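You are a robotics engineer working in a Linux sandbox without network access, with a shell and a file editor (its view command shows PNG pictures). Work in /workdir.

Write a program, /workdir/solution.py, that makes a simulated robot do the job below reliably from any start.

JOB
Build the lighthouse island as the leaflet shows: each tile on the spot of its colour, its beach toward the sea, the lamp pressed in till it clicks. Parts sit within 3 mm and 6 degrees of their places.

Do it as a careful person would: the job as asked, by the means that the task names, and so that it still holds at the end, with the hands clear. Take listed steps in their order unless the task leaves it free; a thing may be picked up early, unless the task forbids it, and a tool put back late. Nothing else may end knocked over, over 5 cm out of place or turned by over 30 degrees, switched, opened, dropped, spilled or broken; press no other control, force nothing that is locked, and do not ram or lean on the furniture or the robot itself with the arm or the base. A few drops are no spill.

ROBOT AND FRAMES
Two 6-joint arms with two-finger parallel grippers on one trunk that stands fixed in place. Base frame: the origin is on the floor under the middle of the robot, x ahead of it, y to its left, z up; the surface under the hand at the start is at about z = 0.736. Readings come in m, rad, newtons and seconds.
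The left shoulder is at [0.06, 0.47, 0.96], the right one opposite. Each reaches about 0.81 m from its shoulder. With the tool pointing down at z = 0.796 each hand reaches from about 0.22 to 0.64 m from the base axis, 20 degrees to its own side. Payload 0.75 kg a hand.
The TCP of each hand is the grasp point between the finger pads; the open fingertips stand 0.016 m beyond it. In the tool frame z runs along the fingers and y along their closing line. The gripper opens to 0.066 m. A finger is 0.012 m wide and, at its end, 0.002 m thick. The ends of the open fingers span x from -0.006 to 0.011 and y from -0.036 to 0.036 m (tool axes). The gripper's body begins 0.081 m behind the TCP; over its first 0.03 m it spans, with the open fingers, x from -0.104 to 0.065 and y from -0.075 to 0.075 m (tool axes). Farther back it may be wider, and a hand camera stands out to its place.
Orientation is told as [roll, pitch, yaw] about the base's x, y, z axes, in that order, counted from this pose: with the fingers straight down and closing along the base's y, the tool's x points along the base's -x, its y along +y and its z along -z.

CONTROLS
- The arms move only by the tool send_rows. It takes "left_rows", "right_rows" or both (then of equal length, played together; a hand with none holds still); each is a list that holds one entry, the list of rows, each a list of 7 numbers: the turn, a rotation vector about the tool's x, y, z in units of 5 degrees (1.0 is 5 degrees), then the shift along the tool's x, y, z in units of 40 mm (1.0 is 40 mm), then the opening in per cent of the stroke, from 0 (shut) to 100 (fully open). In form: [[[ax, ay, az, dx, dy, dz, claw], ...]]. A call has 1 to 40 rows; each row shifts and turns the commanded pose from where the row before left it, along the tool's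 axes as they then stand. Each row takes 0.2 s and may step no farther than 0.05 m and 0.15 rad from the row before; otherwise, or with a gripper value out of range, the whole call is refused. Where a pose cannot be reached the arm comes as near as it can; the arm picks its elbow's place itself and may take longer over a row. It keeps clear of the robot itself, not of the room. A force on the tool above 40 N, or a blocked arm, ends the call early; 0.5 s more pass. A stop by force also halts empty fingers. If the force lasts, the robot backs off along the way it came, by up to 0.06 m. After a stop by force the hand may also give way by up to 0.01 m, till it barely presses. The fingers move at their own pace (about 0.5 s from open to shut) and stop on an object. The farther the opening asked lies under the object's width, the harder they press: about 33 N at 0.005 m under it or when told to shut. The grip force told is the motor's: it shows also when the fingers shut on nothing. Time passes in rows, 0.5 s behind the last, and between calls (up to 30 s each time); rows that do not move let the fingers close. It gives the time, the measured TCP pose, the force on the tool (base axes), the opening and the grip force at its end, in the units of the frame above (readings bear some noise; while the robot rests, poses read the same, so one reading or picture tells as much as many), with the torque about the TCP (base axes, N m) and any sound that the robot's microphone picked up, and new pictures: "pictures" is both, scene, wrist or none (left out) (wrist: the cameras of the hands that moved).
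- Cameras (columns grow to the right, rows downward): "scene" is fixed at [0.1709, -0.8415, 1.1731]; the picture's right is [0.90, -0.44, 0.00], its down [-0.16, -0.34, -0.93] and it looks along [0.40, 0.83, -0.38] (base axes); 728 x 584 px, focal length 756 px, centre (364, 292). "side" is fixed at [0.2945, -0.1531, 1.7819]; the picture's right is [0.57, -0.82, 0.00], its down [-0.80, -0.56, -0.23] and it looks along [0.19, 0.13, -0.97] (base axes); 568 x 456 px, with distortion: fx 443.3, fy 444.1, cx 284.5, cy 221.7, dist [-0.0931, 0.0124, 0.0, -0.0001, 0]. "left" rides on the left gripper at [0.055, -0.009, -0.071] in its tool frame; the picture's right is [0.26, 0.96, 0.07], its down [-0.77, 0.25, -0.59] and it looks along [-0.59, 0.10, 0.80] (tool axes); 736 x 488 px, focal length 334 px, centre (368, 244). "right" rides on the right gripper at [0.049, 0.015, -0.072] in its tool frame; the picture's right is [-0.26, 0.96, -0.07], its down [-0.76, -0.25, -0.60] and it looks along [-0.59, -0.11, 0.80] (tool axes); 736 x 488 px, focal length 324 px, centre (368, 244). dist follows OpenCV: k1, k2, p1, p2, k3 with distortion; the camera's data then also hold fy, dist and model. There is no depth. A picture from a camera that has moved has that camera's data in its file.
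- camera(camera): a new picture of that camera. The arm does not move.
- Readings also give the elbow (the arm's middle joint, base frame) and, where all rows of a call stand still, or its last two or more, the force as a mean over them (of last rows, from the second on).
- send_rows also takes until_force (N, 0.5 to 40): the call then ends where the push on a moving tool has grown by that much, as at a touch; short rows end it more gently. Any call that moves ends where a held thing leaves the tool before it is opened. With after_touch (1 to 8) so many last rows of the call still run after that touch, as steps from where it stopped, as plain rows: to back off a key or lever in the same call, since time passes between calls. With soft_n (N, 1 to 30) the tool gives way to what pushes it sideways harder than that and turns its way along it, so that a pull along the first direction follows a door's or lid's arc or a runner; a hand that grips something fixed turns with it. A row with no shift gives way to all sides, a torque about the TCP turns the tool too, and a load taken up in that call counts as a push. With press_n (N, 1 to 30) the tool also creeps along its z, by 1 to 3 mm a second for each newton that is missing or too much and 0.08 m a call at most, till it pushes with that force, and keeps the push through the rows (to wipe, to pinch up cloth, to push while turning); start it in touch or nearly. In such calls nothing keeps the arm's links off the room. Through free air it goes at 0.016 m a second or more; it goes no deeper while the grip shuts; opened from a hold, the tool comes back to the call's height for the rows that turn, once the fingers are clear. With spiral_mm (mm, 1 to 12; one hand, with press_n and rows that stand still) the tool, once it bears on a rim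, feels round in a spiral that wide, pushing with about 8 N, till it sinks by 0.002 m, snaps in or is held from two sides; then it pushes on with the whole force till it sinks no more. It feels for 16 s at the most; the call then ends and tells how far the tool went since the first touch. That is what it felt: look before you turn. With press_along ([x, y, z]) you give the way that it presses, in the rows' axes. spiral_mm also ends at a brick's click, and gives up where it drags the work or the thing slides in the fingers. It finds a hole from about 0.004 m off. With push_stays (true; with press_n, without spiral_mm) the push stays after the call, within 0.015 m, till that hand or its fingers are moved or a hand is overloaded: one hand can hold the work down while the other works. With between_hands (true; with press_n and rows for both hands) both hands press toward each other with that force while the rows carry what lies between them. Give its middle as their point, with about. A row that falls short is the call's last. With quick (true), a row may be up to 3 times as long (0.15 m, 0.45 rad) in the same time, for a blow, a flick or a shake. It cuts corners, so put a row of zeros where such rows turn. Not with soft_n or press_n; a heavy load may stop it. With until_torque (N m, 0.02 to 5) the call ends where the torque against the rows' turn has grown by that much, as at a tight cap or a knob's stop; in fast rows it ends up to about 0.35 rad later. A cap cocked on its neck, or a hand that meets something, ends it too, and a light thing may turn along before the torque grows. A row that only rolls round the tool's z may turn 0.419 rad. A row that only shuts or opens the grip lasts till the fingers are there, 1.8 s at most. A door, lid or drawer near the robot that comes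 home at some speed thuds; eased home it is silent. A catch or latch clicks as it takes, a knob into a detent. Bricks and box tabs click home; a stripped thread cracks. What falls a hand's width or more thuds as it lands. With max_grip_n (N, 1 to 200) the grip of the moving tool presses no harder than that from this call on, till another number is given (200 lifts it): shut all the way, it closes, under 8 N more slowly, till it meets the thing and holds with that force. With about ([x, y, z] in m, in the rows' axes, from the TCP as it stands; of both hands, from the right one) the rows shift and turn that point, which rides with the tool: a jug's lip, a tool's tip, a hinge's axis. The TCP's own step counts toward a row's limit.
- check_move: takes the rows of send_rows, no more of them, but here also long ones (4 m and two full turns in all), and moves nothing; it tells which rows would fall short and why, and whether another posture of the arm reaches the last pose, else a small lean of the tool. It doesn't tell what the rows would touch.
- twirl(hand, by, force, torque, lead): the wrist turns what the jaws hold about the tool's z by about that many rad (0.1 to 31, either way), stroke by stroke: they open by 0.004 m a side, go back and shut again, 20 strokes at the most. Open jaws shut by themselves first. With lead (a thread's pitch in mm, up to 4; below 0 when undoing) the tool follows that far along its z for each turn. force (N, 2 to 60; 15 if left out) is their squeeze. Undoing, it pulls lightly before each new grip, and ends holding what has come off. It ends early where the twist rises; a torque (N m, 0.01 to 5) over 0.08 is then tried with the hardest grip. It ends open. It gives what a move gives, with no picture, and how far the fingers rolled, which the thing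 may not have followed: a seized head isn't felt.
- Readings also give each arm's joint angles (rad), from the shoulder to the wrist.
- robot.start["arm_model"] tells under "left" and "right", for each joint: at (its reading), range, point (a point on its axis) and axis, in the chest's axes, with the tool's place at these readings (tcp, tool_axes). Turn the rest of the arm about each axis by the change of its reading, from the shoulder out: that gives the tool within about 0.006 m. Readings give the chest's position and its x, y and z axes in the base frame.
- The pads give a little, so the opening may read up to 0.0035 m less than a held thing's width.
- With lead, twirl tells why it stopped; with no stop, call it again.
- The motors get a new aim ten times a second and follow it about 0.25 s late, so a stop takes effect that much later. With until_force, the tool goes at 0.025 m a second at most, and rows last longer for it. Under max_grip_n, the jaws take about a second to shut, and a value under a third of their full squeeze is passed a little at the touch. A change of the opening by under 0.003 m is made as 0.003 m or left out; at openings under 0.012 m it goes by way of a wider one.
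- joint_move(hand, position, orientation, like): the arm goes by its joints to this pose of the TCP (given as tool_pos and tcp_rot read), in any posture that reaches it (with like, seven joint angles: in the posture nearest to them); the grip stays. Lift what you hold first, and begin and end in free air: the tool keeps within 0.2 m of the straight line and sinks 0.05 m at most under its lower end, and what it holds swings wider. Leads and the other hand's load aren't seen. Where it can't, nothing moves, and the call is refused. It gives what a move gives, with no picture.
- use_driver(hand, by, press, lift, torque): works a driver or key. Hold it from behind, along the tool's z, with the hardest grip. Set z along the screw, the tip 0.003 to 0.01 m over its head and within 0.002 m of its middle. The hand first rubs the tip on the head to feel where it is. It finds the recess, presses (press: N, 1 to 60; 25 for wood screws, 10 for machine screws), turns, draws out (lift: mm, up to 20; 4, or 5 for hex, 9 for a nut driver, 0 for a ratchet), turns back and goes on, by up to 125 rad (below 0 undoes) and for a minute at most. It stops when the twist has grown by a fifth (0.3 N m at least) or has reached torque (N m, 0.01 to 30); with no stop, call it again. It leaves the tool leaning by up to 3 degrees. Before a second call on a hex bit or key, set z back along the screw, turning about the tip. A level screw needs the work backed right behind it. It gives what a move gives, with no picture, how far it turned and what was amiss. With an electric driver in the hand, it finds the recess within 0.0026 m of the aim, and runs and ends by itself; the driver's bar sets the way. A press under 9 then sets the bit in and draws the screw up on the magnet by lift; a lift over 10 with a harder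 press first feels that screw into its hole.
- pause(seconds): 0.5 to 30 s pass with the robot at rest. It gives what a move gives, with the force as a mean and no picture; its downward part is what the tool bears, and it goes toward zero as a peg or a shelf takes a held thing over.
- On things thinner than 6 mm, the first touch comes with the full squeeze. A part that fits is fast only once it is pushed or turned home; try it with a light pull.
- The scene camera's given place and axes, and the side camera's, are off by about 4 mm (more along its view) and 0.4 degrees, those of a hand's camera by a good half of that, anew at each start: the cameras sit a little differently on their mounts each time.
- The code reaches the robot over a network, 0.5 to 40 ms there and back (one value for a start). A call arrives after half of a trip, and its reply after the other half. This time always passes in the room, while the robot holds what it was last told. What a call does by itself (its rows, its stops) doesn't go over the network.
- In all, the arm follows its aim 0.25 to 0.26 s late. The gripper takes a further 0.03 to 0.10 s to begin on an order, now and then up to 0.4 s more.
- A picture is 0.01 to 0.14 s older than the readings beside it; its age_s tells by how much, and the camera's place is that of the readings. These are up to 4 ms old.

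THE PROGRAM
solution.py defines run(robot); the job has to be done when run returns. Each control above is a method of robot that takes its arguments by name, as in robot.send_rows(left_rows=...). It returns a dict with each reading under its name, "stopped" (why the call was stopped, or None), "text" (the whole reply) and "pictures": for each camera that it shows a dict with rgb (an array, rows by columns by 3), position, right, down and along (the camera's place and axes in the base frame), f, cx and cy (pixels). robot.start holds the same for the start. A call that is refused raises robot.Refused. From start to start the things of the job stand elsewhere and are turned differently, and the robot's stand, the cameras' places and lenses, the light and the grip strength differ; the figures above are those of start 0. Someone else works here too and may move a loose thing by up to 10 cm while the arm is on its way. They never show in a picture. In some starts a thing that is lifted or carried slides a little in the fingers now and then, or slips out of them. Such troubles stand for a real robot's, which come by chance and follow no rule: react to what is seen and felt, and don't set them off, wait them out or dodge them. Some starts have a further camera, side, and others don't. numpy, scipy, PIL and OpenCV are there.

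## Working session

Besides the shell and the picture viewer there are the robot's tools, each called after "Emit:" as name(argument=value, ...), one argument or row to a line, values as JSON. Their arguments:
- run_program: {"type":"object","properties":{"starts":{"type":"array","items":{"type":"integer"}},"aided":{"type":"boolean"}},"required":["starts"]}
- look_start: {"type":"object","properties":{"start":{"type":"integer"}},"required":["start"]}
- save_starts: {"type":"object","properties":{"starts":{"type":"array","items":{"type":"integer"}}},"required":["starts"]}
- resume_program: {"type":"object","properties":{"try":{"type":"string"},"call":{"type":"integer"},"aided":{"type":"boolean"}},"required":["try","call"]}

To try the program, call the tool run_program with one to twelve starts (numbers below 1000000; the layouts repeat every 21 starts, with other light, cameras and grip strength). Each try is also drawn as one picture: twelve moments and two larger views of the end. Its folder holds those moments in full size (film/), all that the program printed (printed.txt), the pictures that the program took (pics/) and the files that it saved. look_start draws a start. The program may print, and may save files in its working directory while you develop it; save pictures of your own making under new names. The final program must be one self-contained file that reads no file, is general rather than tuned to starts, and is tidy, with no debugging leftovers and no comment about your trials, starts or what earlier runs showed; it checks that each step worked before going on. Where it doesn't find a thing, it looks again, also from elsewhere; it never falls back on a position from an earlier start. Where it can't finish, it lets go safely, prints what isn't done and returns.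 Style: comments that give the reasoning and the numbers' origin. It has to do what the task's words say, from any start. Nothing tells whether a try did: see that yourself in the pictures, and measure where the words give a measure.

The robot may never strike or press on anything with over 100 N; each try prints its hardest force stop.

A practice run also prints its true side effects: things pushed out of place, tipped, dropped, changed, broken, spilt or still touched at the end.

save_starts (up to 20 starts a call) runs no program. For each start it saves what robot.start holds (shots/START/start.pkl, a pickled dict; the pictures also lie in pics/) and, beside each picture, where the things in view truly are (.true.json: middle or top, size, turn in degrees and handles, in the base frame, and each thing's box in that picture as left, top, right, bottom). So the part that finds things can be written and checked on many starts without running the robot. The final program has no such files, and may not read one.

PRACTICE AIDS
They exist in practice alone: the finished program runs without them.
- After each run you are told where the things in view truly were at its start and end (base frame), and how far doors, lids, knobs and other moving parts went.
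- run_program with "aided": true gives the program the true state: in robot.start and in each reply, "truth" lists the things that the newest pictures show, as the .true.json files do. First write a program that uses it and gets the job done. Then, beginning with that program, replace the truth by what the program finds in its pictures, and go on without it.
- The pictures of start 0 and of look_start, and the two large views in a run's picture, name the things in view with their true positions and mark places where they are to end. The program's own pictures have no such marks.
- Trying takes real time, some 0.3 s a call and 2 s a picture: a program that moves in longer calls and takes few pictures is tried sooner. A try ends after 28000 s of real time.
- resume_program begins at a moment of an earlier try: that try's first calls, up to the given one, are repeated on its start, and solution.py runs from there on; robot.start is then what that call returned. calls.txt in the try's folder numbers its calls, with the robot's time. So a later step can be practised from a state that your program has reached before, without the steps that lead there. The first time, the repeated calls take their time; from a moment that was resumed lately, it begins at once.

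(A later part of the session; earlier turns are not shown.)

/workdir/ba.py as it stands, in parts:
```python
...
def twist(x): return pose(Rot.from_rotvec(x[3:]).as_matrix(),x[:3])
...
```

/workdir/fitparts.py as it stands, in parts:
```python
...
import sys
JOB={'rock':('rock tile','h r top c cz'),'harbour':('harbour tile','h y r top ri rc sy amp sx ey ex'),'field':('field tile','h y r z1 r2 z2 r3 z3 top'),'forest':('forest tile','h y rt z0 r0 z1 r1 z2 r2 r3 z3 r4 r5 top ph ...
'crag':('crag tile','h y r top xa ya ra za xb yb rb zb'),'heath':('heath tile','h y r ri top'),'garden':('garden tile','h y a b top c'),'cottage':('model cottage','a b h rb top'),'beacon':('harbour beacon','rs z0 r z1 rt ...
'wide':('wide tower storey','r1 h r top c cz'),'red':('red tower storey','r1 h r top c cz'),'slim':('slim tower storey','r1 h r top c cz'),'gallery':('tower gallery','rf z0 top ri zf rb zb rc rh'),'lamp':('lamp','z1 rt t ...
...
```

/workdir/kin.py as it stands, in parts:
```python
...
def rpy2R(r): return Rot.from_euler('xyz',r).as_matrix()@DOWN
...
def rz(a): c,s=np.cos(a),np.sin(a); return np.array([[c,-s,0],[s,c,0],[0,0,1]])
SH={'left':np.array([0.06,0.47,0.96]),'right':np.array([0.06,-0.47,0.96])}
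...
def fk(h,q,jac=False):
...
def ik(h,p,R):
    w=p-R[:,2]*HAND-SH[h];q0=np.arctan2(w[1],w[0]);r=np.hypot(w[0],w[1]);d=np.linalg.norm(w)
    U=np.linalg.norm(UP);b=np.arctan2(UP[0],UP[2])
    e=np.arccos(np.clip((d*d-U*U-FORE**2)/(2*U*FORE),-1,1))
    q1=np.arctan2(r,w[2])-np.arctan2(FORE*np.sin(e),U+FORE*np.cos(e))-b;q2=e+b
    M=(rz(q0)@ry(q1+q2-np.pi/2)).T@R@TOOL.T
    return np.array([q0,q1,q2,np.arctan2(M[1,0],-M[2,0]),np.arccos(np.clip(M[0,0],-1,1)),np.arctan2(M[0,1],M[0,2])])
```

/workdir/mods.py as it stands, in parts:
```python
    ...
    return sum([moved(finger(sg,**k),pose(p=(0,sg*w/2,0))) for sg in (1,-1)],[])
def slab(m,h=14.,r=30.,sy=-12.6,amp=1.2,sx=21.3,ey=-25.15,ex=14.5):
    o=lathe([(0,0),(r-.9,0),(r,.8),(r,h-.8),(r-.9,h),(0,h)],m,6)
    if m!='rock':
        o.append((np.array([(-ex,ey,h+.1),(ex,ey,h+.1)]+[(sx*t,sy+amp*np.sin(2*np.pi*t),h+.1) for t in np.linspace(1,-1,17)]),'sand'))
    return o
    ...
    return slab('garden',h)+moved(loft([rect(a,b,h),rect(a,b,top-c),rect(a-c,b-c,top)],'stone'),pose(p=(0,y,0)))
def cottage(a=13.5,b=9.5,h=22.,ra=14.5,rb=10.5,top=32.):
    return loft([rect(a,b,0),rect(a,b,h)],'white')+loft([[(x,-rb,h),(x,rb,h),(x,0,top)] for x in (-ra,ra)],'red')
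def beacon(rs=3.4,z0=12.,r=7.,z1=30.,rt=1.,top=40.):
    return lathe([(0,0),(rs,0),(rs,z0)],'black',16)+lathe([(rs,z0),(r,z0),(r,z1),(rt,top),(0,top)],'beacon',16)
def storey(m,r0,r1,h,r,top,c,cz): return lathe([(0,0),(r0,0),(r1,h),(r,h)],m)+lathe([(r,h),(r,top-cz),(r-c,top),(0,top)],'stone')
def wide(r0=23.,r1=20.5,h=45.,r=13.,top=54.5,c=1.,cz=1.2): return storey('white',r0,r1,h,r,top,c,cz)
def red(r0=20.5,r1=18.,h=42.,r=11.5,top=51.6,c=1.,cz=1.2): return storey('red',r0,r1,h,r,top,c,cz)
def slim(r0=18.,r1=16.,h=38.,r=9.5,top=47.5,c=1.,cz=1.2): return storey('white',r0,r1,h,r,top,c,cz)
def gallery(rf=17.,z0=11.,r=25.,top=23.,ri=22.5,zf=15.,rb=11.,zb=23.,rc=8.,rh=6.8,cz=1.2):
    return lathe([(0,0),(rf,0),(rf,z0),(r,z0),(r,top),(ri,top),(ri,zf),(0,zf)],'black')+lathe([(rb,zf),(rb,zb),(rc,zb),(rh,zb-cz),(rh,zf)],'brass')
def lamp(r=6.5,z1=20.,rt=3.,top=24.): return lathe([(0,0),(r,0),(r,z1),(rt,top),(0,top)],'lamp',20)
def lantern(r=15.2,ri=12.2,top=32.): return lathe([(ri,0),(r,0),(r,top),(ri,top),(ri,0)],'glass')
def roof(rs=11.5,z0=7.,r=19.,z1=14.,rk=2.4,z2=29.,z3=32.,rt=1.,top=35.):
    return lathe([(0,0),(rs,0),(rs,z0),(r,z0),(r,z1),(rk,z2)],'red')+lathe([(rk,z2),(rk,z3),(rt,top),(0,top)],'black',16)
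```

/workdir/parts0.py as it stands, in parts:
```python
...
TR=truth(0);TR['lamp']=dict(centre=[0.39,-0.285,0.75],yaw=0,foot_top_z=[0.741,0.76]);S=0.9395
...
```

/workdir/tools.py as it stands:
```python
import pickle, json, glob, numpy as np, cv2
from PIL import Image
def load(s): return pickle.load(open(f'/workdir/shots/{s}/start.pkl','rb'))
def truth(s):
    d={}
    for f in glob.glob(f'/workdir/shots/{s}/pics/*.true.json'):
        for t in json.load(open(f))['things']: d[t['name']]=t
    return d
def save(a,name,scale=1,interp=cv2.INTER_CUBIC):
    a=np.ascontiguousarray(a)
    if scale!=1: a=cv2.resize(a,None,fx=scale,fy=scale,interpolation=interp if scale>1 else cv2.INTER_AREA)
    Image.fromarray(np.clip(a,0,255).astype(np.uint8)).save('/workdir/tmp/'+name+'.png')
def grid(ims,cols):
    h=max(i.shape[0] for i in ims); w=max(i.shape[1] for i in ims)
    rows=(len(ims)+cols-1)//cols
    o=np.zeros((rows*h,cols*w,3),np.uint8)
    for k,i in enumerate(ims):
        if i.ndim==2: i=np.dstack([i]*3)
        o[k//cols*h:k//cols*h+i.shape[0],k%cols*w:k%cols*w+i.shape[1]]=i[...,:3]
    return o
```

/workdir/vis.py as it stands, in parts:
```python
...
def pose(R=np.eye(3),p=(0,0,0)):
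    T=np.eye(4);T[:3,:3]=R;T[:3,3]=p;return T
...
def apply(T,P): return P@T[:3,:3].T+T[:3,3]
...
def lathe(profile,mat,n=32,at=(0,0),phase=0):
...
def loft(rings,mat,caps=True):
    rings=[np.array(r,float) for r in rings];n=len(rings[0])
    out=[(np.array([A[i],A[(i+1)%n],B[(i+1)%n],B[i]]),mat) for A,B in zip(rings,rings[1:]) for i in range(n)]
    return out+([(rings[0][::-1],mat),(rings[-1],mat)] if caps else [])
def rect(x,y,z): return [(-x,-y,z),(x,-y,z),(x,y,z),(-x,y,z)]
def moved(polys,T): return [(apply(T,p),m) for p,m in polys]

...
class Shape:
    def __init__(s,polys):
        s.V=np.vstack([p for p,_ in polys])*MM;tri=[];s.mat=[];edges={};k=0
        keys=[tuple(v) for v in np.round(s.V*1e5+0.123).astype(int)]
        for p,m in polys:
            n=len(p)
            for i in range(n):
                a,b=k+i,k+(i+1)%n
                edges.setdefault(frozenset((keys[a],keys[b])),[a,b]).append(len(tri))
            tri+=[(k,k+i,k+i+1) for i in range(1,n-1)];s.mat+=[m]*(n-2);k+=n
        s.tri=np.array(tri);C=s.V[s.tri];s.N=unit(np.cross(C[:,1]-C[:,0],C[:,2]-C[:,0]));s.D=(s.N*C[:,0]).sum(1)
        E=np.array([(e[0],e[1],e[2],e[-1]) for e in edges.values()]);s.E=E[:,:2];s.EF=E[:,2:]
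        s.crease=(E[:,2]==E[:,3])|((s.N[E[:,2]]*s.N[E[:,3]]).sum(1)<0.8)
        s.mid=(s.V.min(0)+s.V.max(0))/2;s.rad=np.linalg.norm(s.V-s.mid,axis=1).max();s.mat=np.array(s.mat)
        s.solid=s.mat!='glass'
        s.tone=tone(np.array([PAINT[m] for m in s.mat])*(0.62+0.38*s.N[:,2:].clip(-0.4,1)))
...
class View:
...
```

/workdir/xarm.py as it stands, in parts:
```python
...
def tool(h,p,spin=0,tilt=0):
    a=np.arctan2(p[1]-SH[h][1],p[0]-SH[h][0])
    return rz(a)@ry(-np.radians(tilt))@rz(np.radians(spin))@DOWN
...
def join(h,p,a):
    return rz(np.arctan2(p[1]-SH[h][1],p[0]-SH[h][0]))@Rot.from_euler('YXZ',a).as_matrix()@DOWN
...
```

View /workdir/tmp/a.png

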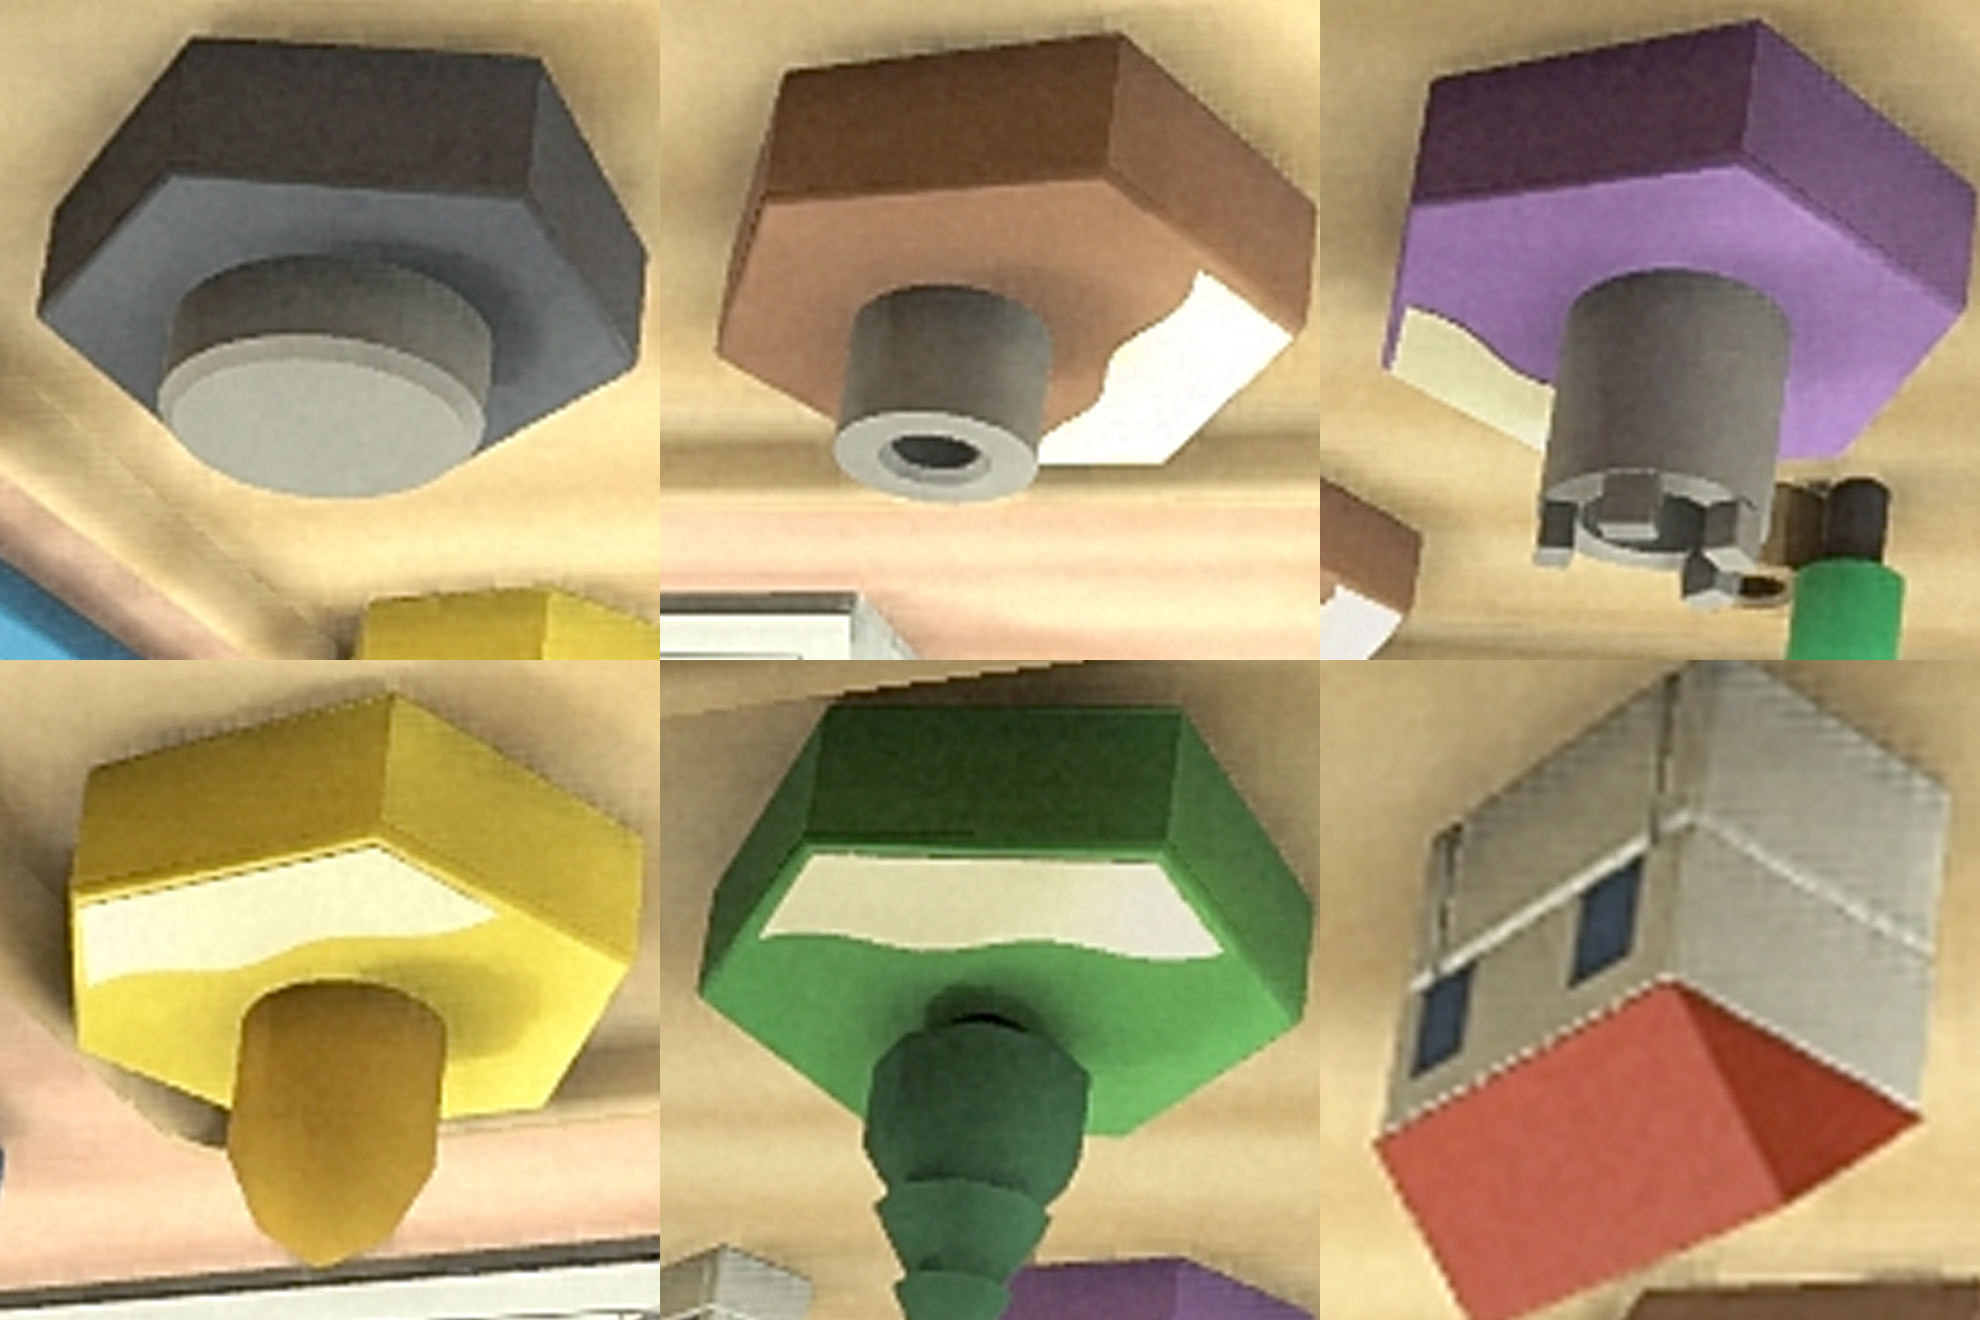

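```bash
cd /workdir && export OMP_NUM_THREADS=1 && python - <<'E'
s=open('vis.py').read()
s=s.replace("s.crease=(E[:,2]==E[:,3])|((s.N[E[:,2]]*s.N[E[:,3]]).sum(1)<0.8)",
"""wide=np.linalg.norm(np.cross(C[:,1]-C[:,0],C[:,2]-C[:,0]),axis=1)[s.EF].min(1)/(np.linalg.norm(s.V[E[:,0]]-s.V[E[:,1]],axis=1)+1e-9)
        s.crease=(E[:,2]==E[:,3])|((s.N[E[:,2]]*s.N[E[:,3]]).sum(1)<np.where(wide>1.45e-3,0.8,0.3))""")
open('vis.py','w').write(s)
s=open('mods.py').read()
a=s.index('def slab');b=s.index('def cottage')
s=s[:a]+'''def slab(m,bt,bb,bz,h=14.,r=30.,sy=-12.6,amp=1.2,sx=21.3,ey=-25.15,ex=14.5):
    o=lathe([(0,0),(r-bb*1.15,0),(r,bb),(r,h-bt),(r-bt*1.15,h),(0,h)],m,6)
    if m!='rock':
        o.append((np.array([(-ex,ey,h+bz),(ex,ey,h+bz)]+[(sx*t,sy+amp*np.sin(2*np.pi*t),h+bz) for t in np.linspace(1,-1,17)]),'sand'))
    return o
def rock(bt=.7,bb=.7,bz=.3,h=14.,r=16.,top=23.5,c=1.5,cz=1.5): return slab('rock',bt,bb,bz,h)+lathe([(r,h),(r,top-cz),(r-c,top),(0,top)],'stone')
def harbour(bt=.7,bb=.7,bz=.3,h=14.,y=4.,r=10.,top=27.,ri=4.4,rc=5.6,cz=1.2,sy=-12.6,amp=1.2,sx=21.3,ey=-25.15,ex=14.5):
    return slab('harbour',bt,bb,bz,h,30,sy,amp,sx,ey,ex)+lathe([(r,h),(r,top),(rc,top),(ri,top-cz)],'stone',24,(0,y))+lathe([(ri,top-cz),(ri,h+.2),(0,h+.2)],'black',24,(0,y))
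def field(bt=.7,bb=.7,bz=.3,h=14.,y=4.,r=10.5,z1=28.,r2=7.5,z2=34.,r3=4.3,z3=37.3,top=39.):
    return slab('field',bt,bb,bz,h)+lathe([(r,h),(r,z1),(r2,z2),(r3,z3),(0,top)],'hay',24,(0,y))
def forest(bt=.7,bb=.7,bz=.3,h=14.,y=4.,rt=4.,z0=19.,r0=11.2,z1=28.,r1=11.,z2=34.,r2=7.,r3=9.2,z3=42.,r4=4.,r5=6.,top=52.,ph=0.):
    return slab('forest',bt,bb,bz,h)+lathe([(rt,h),(rt,z0),(r0,z0),(r1,z1),(r2,z2),(r3,z2),(r4,z3),(r5,z3),(0,top)],'pine',12,(0,y),ph*5)
def crag(bt=.7,bb=.7,bz=.3,h=14.,y=4.,r=11.,top=40.,xa=-13.,ya=7.,ra=5.,za=26.5,xb=13.,yb=7.,rb=5.,zb=21.5):
    return slab('crag',bt,bb,bz,h)+sum([lathe([(r,h),(r,z),(0,z)],'slate',6,at) for r,z,at in ((r,top,(0,y)),(ra,za,(xa,ya)),(rb,zb,(xb,yb)))],[])
def heath(bt=.7,bb=.7,bz=.3,h=14.,y=4.,r=11.,ri=7.,top=34.):
    return slab('heath',bt,bb,bz,h)+lathe([(r,h),(r,top),(ri,top)],'stone',24,(0,y))+lathe([(ri,top),(ri,h+.2),(0,h+.2)],'black',24,(0,y))
def garden(bt=.7,bb=.7,bz=.3,h=14.,y=4.,a=10.,b=6.,top=25.,c=.6):
    return slab('garden',bt,bb,bz,h)+moved(loft([rect(a,b,h),rect(a,b,top-c),rect(a-c,b-c,top)],'stone'),pose(p=(0,y,0)))
'''+s[b:]
s=s.replace("a=13.5,b=9.5,h=22.","a=13.7,b=9.7,h=22.").replace("rs=3.4,z0=12.","rs=4.,z0=13.").replace("r=13.,top=54.5,c=1.,cz=1.2","r=14.,top=54.5,c=1.5,cz=1.5").replace("r=11.5,top=51.6,c=1.,cz=1.2","r=12.,top=51.5,c=1.5,cz=1.5").replace("r=9.5,top=47.5,c=1.,cz=1.2","r=10.,top=47.5,c=1.5,cz=1.5")
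s=s.replace("rf=17.,z0=11.,r=25.,top=23.,ri=22.5,zf=15.,rb=11.,zb=23.","rf=16.,z0=11.,r=25.,top=23.,ri=22.,zf=15.,rb=11.2,zb=22.").replace("r=15.2,ri=12.2","r=15.5,ri=12.5").replace("rs=11.5,z0=7.,r=19.,z1=14.,rk=2.4,z2=29.,z3=32.","rs=11.,z0=7.,r=19.,z1=15.,rk=2.4,z2=29.6,z3=33.")
open('mods.py','w').write(s)
s=open('fitparts.py').read()
s=s.replace("tile','h y","tile','bt bb bz h y").replace("tile','h r","tile','bt bb h r")
open('fitparts.py','w').write(s)
E
python fitparts.py beacon wide red slim gallery lamp lantern roof; python fitparts.py rock harbour field forest crag heath garden cottage; python flex2.py
```

```text
beacon rs=3.96, z0=13.16, r=7.12, z1=29.86, rt=1.43 | sd [0.11 0.21 0.09 0.28 0.23] | inl [0.73 0.72 0.66 0.72]
wide r1=20.57, h=45.06, r=14.01, top=54.54, c=1.54, cz=1.50 | sd [0.06 0.21 0.04 0.22 0.02 0.05] | inl [0.65 0.54 0.65 0.58]
red r1=18.01, h=42.21, r=12.02, top=52.39, c=1.35, cz=2.22 | sd [0.05 0.14 0.04 0.17 0.03 0.09] | inl [0.76 0.67 0.83 0.61]
slim r1=16.03, h=38.12, r=9.97, top=47.65, c=1.53, cz=1.51 | sd [0.06 0.21 0.04 0.24 0.02 0.06] | inl [0.69 0.5  0.7  0.59]
gallery rf=16.05, z0=10.98, top=23.08, ri=21.94, zf=15.03, rb=11.22, zb=22.09, rc=8.05, rh=6.81 | sd [0.15 0.12 0.12 0.01 0.13 0.02 0.13 0.02 0.03] | inl [0.75 0.77 0.79 0.73 0.68]
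lamp z1=20.20, rt=2.89, top=23.89 | sd [0.44 0.04 0.48] | inl [0.27 0.67 0.53 0.4 ]
lantern r=15.61, ri=12.53 | sd [0.09 0.08] | inl [0.35 0.35 0.3  0.35 0.45]
roof rs=10.92, z0=6.84, z1=14.89, rk=2.45, z2=29.57, z3=33.01, rt=0.88 | sd [0.16 0.13 0.14 0.05 0.18 0.29 0.32] | inl [0.76 0.78 0.83 0.58 0.57]
rock bt=1.26, bb=0.44, h=13.71, r=15.97, top=23.63, c=1.30, cz=2.47 | sd [0.16 0.35 0.34 0.03 0.33 0.04 0.11] | inl [0.69 0.74 0.75 0.6 ]
harbour bt=1.05, bb=0.02, bz=0.17, h=13.36, y=3.95, r=9.94, top=26.33, ri=4.32, rc=5.55, sy=-12.44, amp=1.14, sx=21.04, ey=-24.81, ex=14.36 | sd [0.12 0.02 0.1  0.1  0.05 0.02 0.08 0.02 0.02 0.04 0.03 0.06 0.04 0.06] | inl [0.75 0.77 0.82 0.83]
field bt=-0.31, bb=-0.43, bz=0.31, h=13.65, y=3.89, r=10.55, z1=27.62, r2=7.22, z2=34.24, r3=4.22, z3=36.97, top=39.03 | sd [0.03 0.42 0.04 0.37 0.04 0.03 0.39 0.25 0.49 0.72 0.56 0.53] | inl [0.53 0.56 0.57 0.66]
forest bt=0.32, bb=1.20, bz=0.53, h=14.52, y=3.83, rt=3.91, z0=19.77, r0=11.00, z1=28.64, r1=10.92, z2=34.67, r2=6.32, r3=9.00, z3=42.63, r4=3.72, r5=5.97, top=53.34, ph=0.17 | sd [0.28 0.35 0.27 0.38 0.06 0.39 0.3  0.05 0.37 0.06 0.29 0.5  0.04 0.3  0.26 0.04 0.35 0.15] | inl [0.64 0.75 0.71 0.78]
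crag bt=1.20, bb=0.93, bz=0.45, h=14.34, y=4.01, r=10.89, top=39.57, xa=-13.14, ya=7.09, ra=4.99, za=26.73, xb=13.04, yb=6.99, rb=5.18, zb=21.66 | sd [0.11 0.47 0.09 0.4  0.04 0.02 0.4  0.06 0.05 0.04 0.41 0.06 0.05 0.04 0.4 ] | inl [0.57 0.69 0.67 0.67]
heath bt=0.43, bb=0.80, bz=0.36, h=14.10, y=3.83, r=11.05, ri=6.96, top=34.08 | sd [0.12 0.47 0.09 0.45 0.04 0.02 0.02 0.44] | inl [0.7  0.65 0.68 0.68]
garden bt=0.99, bb=0.41, bz=0.17, h=14.29, y=3.97, a=9.86, b=5.74, top=25.24, c=1.25 | sd [0.14 0.61 0.11 0.55 0.05 0.05 0.04 0.57 0.35] | inl [0.63 0.61 0.68 0.71]
cottage a=14.48, b=10.40, h=21.67, rb=10.41, top=31.95 | sd [0.04 0.03 0.19 0.03 0.23] | inl [0.69 0.71 0.71 0.63]
left mount scatter [0.16 0.16 0.21] [0.68 1.08 0.57]
right mount scatter [0.18 0.15 0.16] [0.85 0.99 0.8 ]
0 0 0 rms [0.25 0.33 0.31 1.88 1.4  0.96] max [0.72 0.82 0.81 5.44 3.98 2.15] 
 board [-1.67  4.97  4.   11.35 -4.26] 
 L [-18.3  11.   -8.4  82.9  30.6  46.2  -1.8   0.9  -2.8   1.6  -2.    0.2   0.   -0.   -0.   -0.    0.    0.   -0.   -0.    0. ] 
 R [  3.1  -0.7  -4.7  25.6 -14.2 -29.7  -0.1  -2.8   0.7   1.9   1.   -0.2   0.    0.    0.    0.    0.    0.    0.    0.    0. ]
0 0 1 rms [0.24 0.29 0.3  1.86 1.28 0.65] max [0.92 0.72 0.99 5.76 3.61 2.08] 
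 board [-1.48  4.72  3.71 10.93 -5.05] 
 L [-17.8  12.7  -9.5  82.   29.1  47.3  -1.8   0.9  -3.    1.4  -1.9   0.2  -0.   -0.   -0.   -0.   -0.   -0.   -0.    0.   -0. ] 
 R [  2.7  -0.4  -4.5  25.1 -13.6 -29.3  -0.1  -2.8   0.9   1.8   0.4  -0.2   0.    0.    0.    0.    0.    0.    0.    0.    0. ]
1 0 1 rms [0.21 0.29 0.24 1.86 1.42 0.65] max [0.72 0.77 0.57 5.88 4.03 2.13] 
 board [-1.16  4.61  1.61 10.76 -6.42] 
 L [-17.4  16.6  -9.   82.   25.9  47.6  -1.9   0.9  -2.4   1.3  -1.9   0.2 -17.4  33.8 -26.6  -0.   -0.   -0.   -0.   -0.   -0. ] 
 R [  2.    0.8  -2.7  25.1 -16.7 -29.8  -0.2  -2.8   2.3   1.6   0.   -0.2  -7.5  13.2   4.9   0.    0.    0.    0.    0.    0. ]
1 1 1 rms [0.22 0.29 0.24 1.83 1.39 0.64] max [0.72 0.81 0.57 5.71 3.98 2.12] 
 board [-1.17  4.58  1.57 10.72 -6.36] 
 L [-17.5  16.2  -8.7  82.1  24.9  47.6  -1.9   0.9  -2.4   1.3  -1.8   0.2 -17.6  34.4 -29.1   0.1   0.6  -0.3  -0.2  -0.9  -0.1] 
 R [  1.9   0.6  -2.4  25.1 -16.1 -29.9  -0.2  -2.8   2.4   1.6   0.1  -0.2  -7.3  12.5   4.4   0.1   0.   -0.1  -0.3   0.6  -0.1]
```

View /workdir/tmp/a.png

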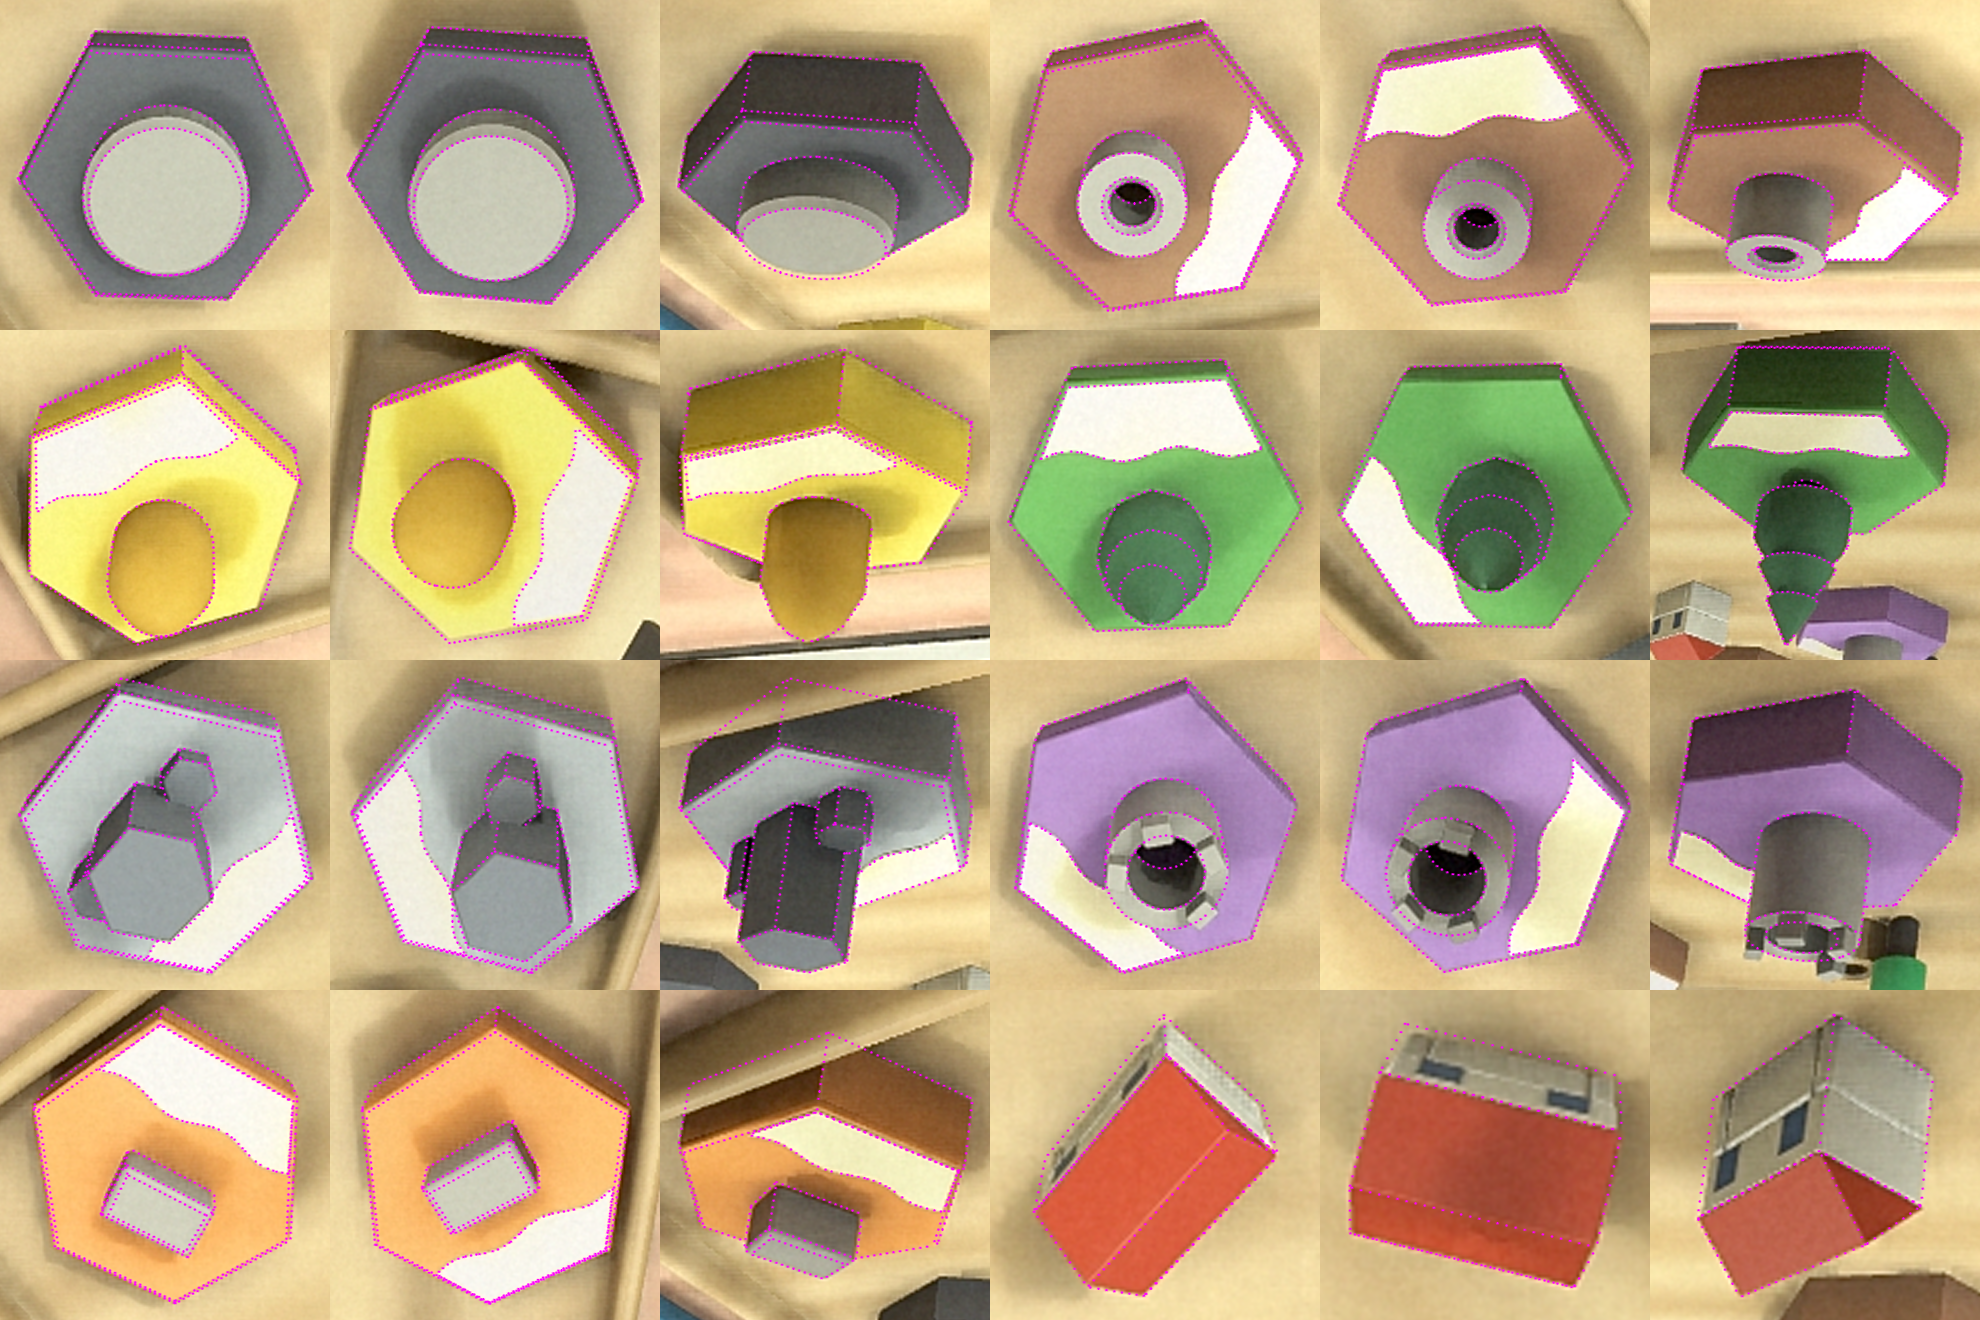

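```bash
cd /workdir && export OMP_NUM_THREADS=1 && cat > flex3.py <<'E'
from fitparts import *
from scipy.optimize import least_squares
D=pickle.load(open('tmp/D.pkl','rb'))
M={}
for h in SH:
    ms=[inv(pose(*fk(h,d[1])[::-1]))@d[2] for d in D if d[0]==h];M[h]=pose(Rot.from_matrix([m[:3,:3] for m in ms]).mean().as_matrix(),np.mean([m[:3,3] for m in ms],0))
names=[n for n in JOB if n not in('lamp','beacon','lantern','cottage')];O=[]
for k,n in enumerate(names):
    for r,h,T in pickle.load(open(f'tmp/obs_{n}.pkl','rb')):
        v=View(r,h);t=v.T@inv(M[h]);O.append((k,h,v.q,ik(h,t[:3,3],t[:3,:3]),apply(T,np.array([0,0,.018]))))
for o in O[:4]+O[-5:]: print(o[2],o[3]-o[2])
def run(useflex,usebase):
  def cam(x,h,q):
    y=x[5:26] if h=='left' else x[26:47]
    J=fk(h,q,True)[2];dq=y[:6].copy();dq[[1,2,4]]+=useflex*y[12:15]*(-J[2,[1,2,4]]-[.5,.3,0])
    p,R=fk(h,q+dq*1e-3);return pose(p=SH[h])@twist(usebase*y[15:21]*1e-3)@pose(R,p-SH[h])@twist(y[6:12]*1e-3)
  def res(x,show=False):
    out=[];s=1+x[4]*1e-3;B=pose(rz(np.radians(-26)+x[3]*1e-3)*S*s,np.array([0.299,-0.003,0.736])+x[:3]*1e-3)
    for h,q,Tc,m,T,d in D:
        t=Tc@inv(M[h]);q=ik(h,t[:3,3],t[:3,:3]);tool=cam(x,h,q)
        c=B@inv(T);c[:3,:3]/=s;t2=c@inv(M[h]);A=rz(-q[0])
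        out.append(np.r_[A@(t2[:3,3]-tool[:3,3])*1e3,A@Rot.from_matrix(t2[:3,:3]@tool[:3,:3].T).as_rotvec()*1e3])
    out=np.array(out)
    W=np.array([apply(cam(x,h,q)@M[h],c*s) for k,h,q,q2,c in O]);K=np.array([o[0] for o in O]);mean=np.array([W[K==k].mean(0) for k in range(len(names))])
    o2=(W-mean[K])*1e3;o3=(mean-[[*TR[JOB[n][0]]['centre'][:2],0.741+.018*S] for n in names])*1e3
    if show: return out,o2,o3
    pr=np.r_[[50]*6,[2]*3,[4]*3,[100]*3,[5]*6]
    return np.r_[(out/[.3,.3,.3,1.5,1.5,1.5]).ravel(),o2.ravel()/.6,x[5:26]/pr,x[26:]/pr,x[:5]/50]
  x=least_squares(res,np.zeros(47),loss='soft_l1').x;o,o2,o3=res(x,True)
  print(useflex,usebase,'rms',o.std(0),'parts',o2.std(0),abs(o2).max(0),'\n board',x[:5],'\n L',x[5:26].round(1),'\n R',x[26:].round(1));print(o3.T)
run(0,0);run(1,0);run(1,1)
E
python flex3.py
```

```text
[-0.64  0.77  1.19  0.    1.19  2.09] [ 0.  0. -0. -0.  0. -0.]
[-0.64  0.77  1.18 -0.    1.19  0.  ] [-0. -0.  0.  0. -0. -0.]
[-0.64  0.77  1.18 -0.    1.19 -2.1 ] [-0.  0. -0.  0.  0. -0.]
[-0.64  0.4   2.15 -0.01 -0.2   0.  ] [-0.    0.   -0.    3.14  0.4  -3.14]
[0.39 0.52 1.64 0.   0.98 2.09] [-0. -0.  0.  0. -0. -0.]
[ 0.39  0.52  1.63  0.01  0.99 -0.  ] [ 0.  0.  0.  0. -0.  0.]
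[ 0.39  0.52  1.63  0.    0.99 -2.09] [ 0.  0.  0.  0. -0.  0.]
[ 0.39  0.24  2.45 -0.01 -0.33  0.  ] [-0.    0.   -0.    3.14  0.66 -3.14]
[ 0.35  0.37  2.5  -0.   -0.52  0.01] [-0.    0.   -0.    3.14  1.04 -3.14]
0 0 rms [0.28 0.31 0.3  1.89 1.36 0.62] parts [0.54 0.54 0.4 ] [1.76 1.89 0.96] 
 board [-1.93  4.49  2.2  11.07 -5.97] 
 L [-18.8  12.4  -8.5  81.6  28.5  46.3  -2.    0.9  -1.3   1.1  -2.1   0.2  -0.   -0.   -0.   -0.   -0.    0.   -0.    0.   -0. ] 
 R [  3.3  -2.   -0.5  24.8 -16.  -28.7  -0.2  -2.8   2.4   1.9   0.3  -0.2   0.    0.    0.    0.    0.    0.    0.    0.    0. ]
[[-3.16 -3.59 -3.47 -3.8  -3.62 -4.28 -3.24  2.16  1.62  1.97  3.01  1.72]
 [ 5.11  6.52  6.2   4.58  4.56  6.52  4.56  6.75  6.63  6.22  5.89  5.64]
 [-0.08 -0.74 -1.88 -2.   -1.11 -2.5  -0.58  2.07  1.94  2.5   1.87  1.91]]
1 0 rms [0.23 0.29 0.24 1.8  1.54 0.62] parts [0.55 0.55 0.38] [2.02 1.83 0.8 ] 
 board [-1.15  4.71  1.1  10.67 -7.38] 
 L [-17.4  15.6  -8.5  81.6  26.6  48.   -2.1   1.   -1.3   1.1  -2.2   0.2 -16.3  35.1 -24.9   0.    0.    0.   -0.    0.    0. ] 
 R [  2.1   1.3  -2.4  24.8 -17.2 -29.4  -0.3  -2.8   2.7   1.6  -0.1  -0.2 -11.1  22.3  -4.    0.    0.    0.    0.    0.    0. ]
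[[-2.57 -3.18 -2.99 -2.95 -2.79 -3.77 -2.5   2.78  2.37  2.78  3.99  2.78]
 [ 5.57  7.26  6.95  4.76  4.66  7.06  4.72  6.14  6.21  5.78  5.46  5.48]
 [-1.11 -1.63 -2.78 -3.04 -2.18 -3.58 -1.67  1.02  0.9   1.42  0.85  0.89]]
1 1 rms [0.17 0.19 0.19 1.34 1.18 0.61] parts [0.43 0.62 0.37] [1.77 2.28 0.77] 
 board [-0.41  4.72  1.47 10.43 -6.94] 
 L [-14.2   7.9  -2.7  77.5  27.   52.6  -2.    0.9  -0.8   2.1  -2.1   0.2  -3.6  21.5 -20.   -0.   -1.7  -0.8   2.8  -4.   -0.1] 
 R [ -0.6   2.6   4.1  23.3 -18.5 -31.6  -0.3  -2.9   3.9   2.1  -0.1  -0.2  -0.8   9.1   9.9   0.    1.6   0.8   7.2  -0.6  -0. ]
[[-2.   -2.57 -1.91 -3.15 -2.72 -3.73 -2.04  0.72  1.04  0.77  1.55  0.9 ]
 [ 5.74  7.29  7.08  4.81  4.87  7.1   5.    7.26  6.76  6.7   6.84  6.24]
 [ 0.44  0.55 -1.02 -1.54 -0.86 -1.45 -0.51 -1.53 -0.6  -0.39 -0.99 -0.13]]
```

```bash
cd /workdir && export OMP_NUM_THREADS=1 && python -c "
from ba import *
L=pickle.load(open('runs/003_start0/log.pkl','rb'))
print(len(L),L[0].keys())
import itertools
for tag,g in itertools.groupby(L,lambda l:l['tag']):
    g=list(g);h=g[0]['h']
    C=np.array([ik(h,l['p'],l['R']) for l in g]);Q=np.array([ik(h,np.array(l['r'][h+'_tool_pos']),rpy2R(l['r'][h+'_tcp_rot'])) for l in g])
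    j=np.ptp(C,axis=0).argmax();print(tag,len(g),'joint',j)
    if len(g)>8 and np.sort(np.ptp(C,axis=0))[-2]<0.004:
        print(' c',' '.join('%5.1f'%x for x in (C[:,j]-C[0,j])*1e3));print(' q',' '.join('%5.1f'%x for x in (Q[:,j]-C[0,j])*1e3))
print(L[5]['r']['text'])
"
```

```text
275 dict_keys(['tag', 'q', 'qc', 'tau', 't', 'r'])Traceback (most recent call last):
  File "<string>", line 7, in <module>
    g=list(g);h=g[0]['h']
                ~~~~^^^^^
KeyError: 'h'
```

```bash
cd /workdir && export OMP_NUM_THREADS=1 && python -c "
from ba import *
L=pickle.load(open('runs/003_start0/log.pkl','rb'))
import itertools
for tag,g in itertools.groupby(L,lambda l:l['tag']):
    g=list(g)
    C=np.array([l['qc'] for l in g]);Q=np.array([l['q'] for l in g])
    j=np.ptp(C,axis=0).argmax();print(tag,len(g),'joint',j,C[0])
    if len(g)>8:
        print(' c',' '.join('%5.1f'%x for x in (C[:,j]-C[0,j])*1e3));print(' q',' '.join('%5.1f'%x for x in (Q[:,j]-C[0,j])*1e3))
print(L[5]['r']['text'])
" | cut -c1-420 | head -70
```

```text
jm 1 joint 0 [1.   0.64 1.36 0.   1.14 0.2 ]
pause 3 joint 0 [1.   0.64 1.36 0.   1.14 0.2 ]
still 1 joint 0 [ 1.    0.64  1.36 -0.    1.14  0.2 ]
j0 40 joint 0 [ 1.    0.64  1.36 -0.    1.14  0.2 ]
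 c   0.0   4.0   8.0  12.0  16.0  20.0  24.0  28.0  32.0  36.0  32.0  28.0  24.0  20.0  16.0  12.0   8.0   4.0   0.0  -4.0  -8.0 -12.0 -16.0 -20.0 -24.0 -28.0 -32.0 -36.0 -40.0 -44.0 -40.0 -36.0 -32.0 -28.0 -24.0 -20.0 -16.0 -12.0  -8.0  -4.0
 q  -3.5   1.5   7.5  10.5  14.5  17.5  21.5  24.5  29.5  33.5  33.5  31.5  27.5  22.5  19.5  15.5  12.5   7.5   3.5  -1.5  -5.5 -10.5 -13.5 -17.5 -20.5 -24.5 -29.5 -33.5 -38.5 -43.5 -43.5 -41.5 -36.5 -33.5 -29.5 -24.5 -19.5 -15.5 -12.5  -6.5
j1 40 joint 1 [ 1.    0.64  1.36 -0.    1.14  0.2 ]
 c   0.0   4.0   8.0  12.0  16.0  20.0  24.0  28.0  32.0  36.0  32.0  28.0  24.0  20.0  16.0  12.0   8.0   4.0   0.0  -4.0  -8.0 -12.0 -16.0 -20.0 -24.0 -28.0 -32.0 -36.0 -40.0 -44.0 -40.0 -36.0 -32.0 -28.0 -24.0 -20.0 -16.0 -12.0  -8.0  -4.0
 q   5.6   9.6  12.6  17.6  19.6  26.6  30.6  30.6  37.6  42.6  42.6  42.6  42.6  42.6  42.6  42.6  42.6  42.6  42.6  42.6  42.6  37.6  35.6  28.6  24.6  23.6  17.6  14.6   7.6   5.6   5.6   5.6   5.6   5.6   5.6   5.6   5.6   5.6   5.6   5.6
j2 40 joint 2 [ 1.    0.64  1.37 -0.    1.14  0.2 ]
 c   0.0   4.0   8.0  12.0  16.0  20.0  24.0  28.0  32.0  36.0  32.0  28.0  24.0  20.0  16.0  12.0   8.0   4.0   0.0  -4.0  -8.0 -12.0 -16.0 -20.0 -24.0 -28.0 -32.0 -36.0 -40.0 -44.0 -40.0 -36.0 -32.0 -28.0 -24.0 -20.0 -16.0 -12.0  -8.0  -4.0
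 q   1.1   1.1  10.1  17.1  17.1  22.1  26.1  33.1  33.1  34.1  34.1  34.1  34.1  28.1  21.1  21.1  21.1  17.1  12.1   7.1  -1.9  -3.9  -5.9 -15.9 -20.9 -22.9 -27.9 -34.9 -36.9 -40.9 -40.9 -40.9 -34.9 -33.9 -26.9 -24.9 -17.9 -10.9  -6.9  -6.9
j3 40 joint 3 [1.   0.64 1.36 0.   1.14 0.2 ]
 c   0.0   4.0   8.0  12.0  16.0  20.0  24.0  28.0  32.0  36.0  32.0  28.0  24.0  20.0  16.0  12.0   8.0   4.0   0.0  -4.0  -8.0 -12.0 -16.0 -20.0 -24.0 -28.0 -32.0 -36.0 -40.0 -44.0 -40.0 -36.0 -32.0 -28.0 -24.0 -20.0 -16.0 -12.0  -8.0  -4.0
 q  -2.0  -2.0   5.0   5.0  13.0  13.0  24.0  24.0  24.0  31.0  33.0  33.0  26.0  20.0  15.0  15.0  15.0   8.0  -1.0  -1.0  -6.0 -11.0 -11.0 -16.0 -16.0 -21.0 -30.0 -30.0 -35.0 -41.0 -41.0 -41.0 -32.0 -32.0 -23.0 -23.0 -23.0 -13.0 -13.0 -13.0
j4 40 joint 4 [ 1.    0.64  1.36 -0.    1.14  0.2 ]
 c   0.0   4.0   8.0  12.0  16.0  20.0  24.0  28.0  32.0  36.0  32.0  28.0  24.0  20.0  16.0  12.0   8.0   4.0   0.0  -4.0  -8.0 -12.0 -16.0 -20.0 -24.0 -28.0 -32.0 -36.0 -40.0 -44.0 -40.0 -36.0 -32.0 -28.0 -24.0 -20.0 -16.0 -12.0  -8.0  -4.0
 q  -0.2   3.8   4.8   8.8  13.8  17.8  18.8  22.8  24.8  27.8  27.8  29.8  31.8  25.8  25.8  22.8  17.8  11.8   8.8   3.8  -2.2  -3.2  -7.2  -9.2 -10.2 -10.2 -28.2 -28.2 -35.2 -36.2 -36.2 -35.2 -35.2 -35.2 -24.2 -24.2 -24.2 -14.2 -14.2  -3.2
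j5 40 joint 5 [ 1.    0.64  1.36 -0.    1.14  0.2 ]
 c   0.0   4.0   8.0  12.0  16.0  20.0  24.0  28.0  32.0  36.0  32.0  28.0  24.0  20.0  16.0  12.0   8.0   4.0   0.0  -4.0  -8.0 -12.0 -16.0 -20.0 -24.0 -28.0 -32.0 -36.0 -40.0 -44.0 -40.0 -36.0 -32.0 -28.0 -24.0 -20.0 -16.0 -12.0  -8.0  -4.0
 q  -6.5  -2.5  -2.5   4.5   7.5  12.5  16.5  21.5  26.5  30.5  30.5  30.5  23.5  23.5  18.5  18.5  11.5   5.5   5.5  -1.5  -8.5  -8.5 -13.5 -18.5 -20.5 -25.5 -28.5 -32.5 -39.5 -39.5 -39.5 -39.5 -34.5 -34.5 -30.5 -27.5 -23.5 -20.5 -15.5 -11.5
z 1 joint 0 [ 1.    0.53  1.2  -0.    1.41  0.2 ]
pause 4 joint 0 [ 1.    0.53  1.2  -0.    1.41  0.2 ]
z 1 joint 0 [ 1.    0.64  1.36 -0.    1.14  0.2 ]
pause 4 joint 0 [ 1.    0.64  1.36 -0.    1.14  0.2 ]
z 1 joint 0 [ 1.    0.61  1.34 -0.    1.19  0.2 ]
pause 4 joint 0 [ 1.    0.61  1.34 -0.    1.19  0.2 ]
z 1 joint 0 [ 1.    0.64  1.36 -0.    1.14  0.2 ]
pause 4 joint 0 [ 1.    0.64  1.36 -0.    1.14  0.2 ]
z 1 joint 0 [ 1.    0.67  1.38 -0.    1.09  0.2 ]
pause 4 joint 0 [ 1.    0.67  1.38 -0.    1.09  0.2 ]
z 1 joint 0 [ 1.    0.64  1.36 -0.    1.14  0.2 ]
pause 4 joint 0 [ 1.    0.64  1.36 -0.    1.14  0.2 ]
time: 7.2
left_tool_pos: [0.2661, 0.1162, 1.0718]
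left_tcp_rot: [0.012, 0.005, 0.0]
left_wrist_force: [-1.7, 2.9, -2.9]
left_moment: [-0.11, -0.03, -0.03]
left_grip_width: 0.0659
left_grasp_force: 0.0
left_joint angles: [1.044, 0.183, 0.0, 1.295, 0.0, 1.676, 1.044]
left_elbow: [0.1169, 0.3722, 1.244]
right_tool_pos: [0.3292, -0.0512, 0.8368]
right_tcp_rot: [-0.004, 0.009, 0.798]
right_wrist_force: [1.3, 0.0, 3.0]
right_moment: [-0.14, 0.08, -0.02]
right_grip_width: 0.0659
right_grasp_force: 0.0
right_joint angles: [1.0, 0.646, 0.0, 1.363, -0.002, 1.143, 0.202]
right_elbow: [0.183, -0.2781, 1.1639]
right joints allow a turn about the tool's z of: [2.793, -3.142]
chest position: [0.0001, -0.0001, 0.96]
chest axes: [[1.0, 0.0, 0.0], [0.0, 1.0, 0.0], [0.0, 0.0, 1.0]]
```

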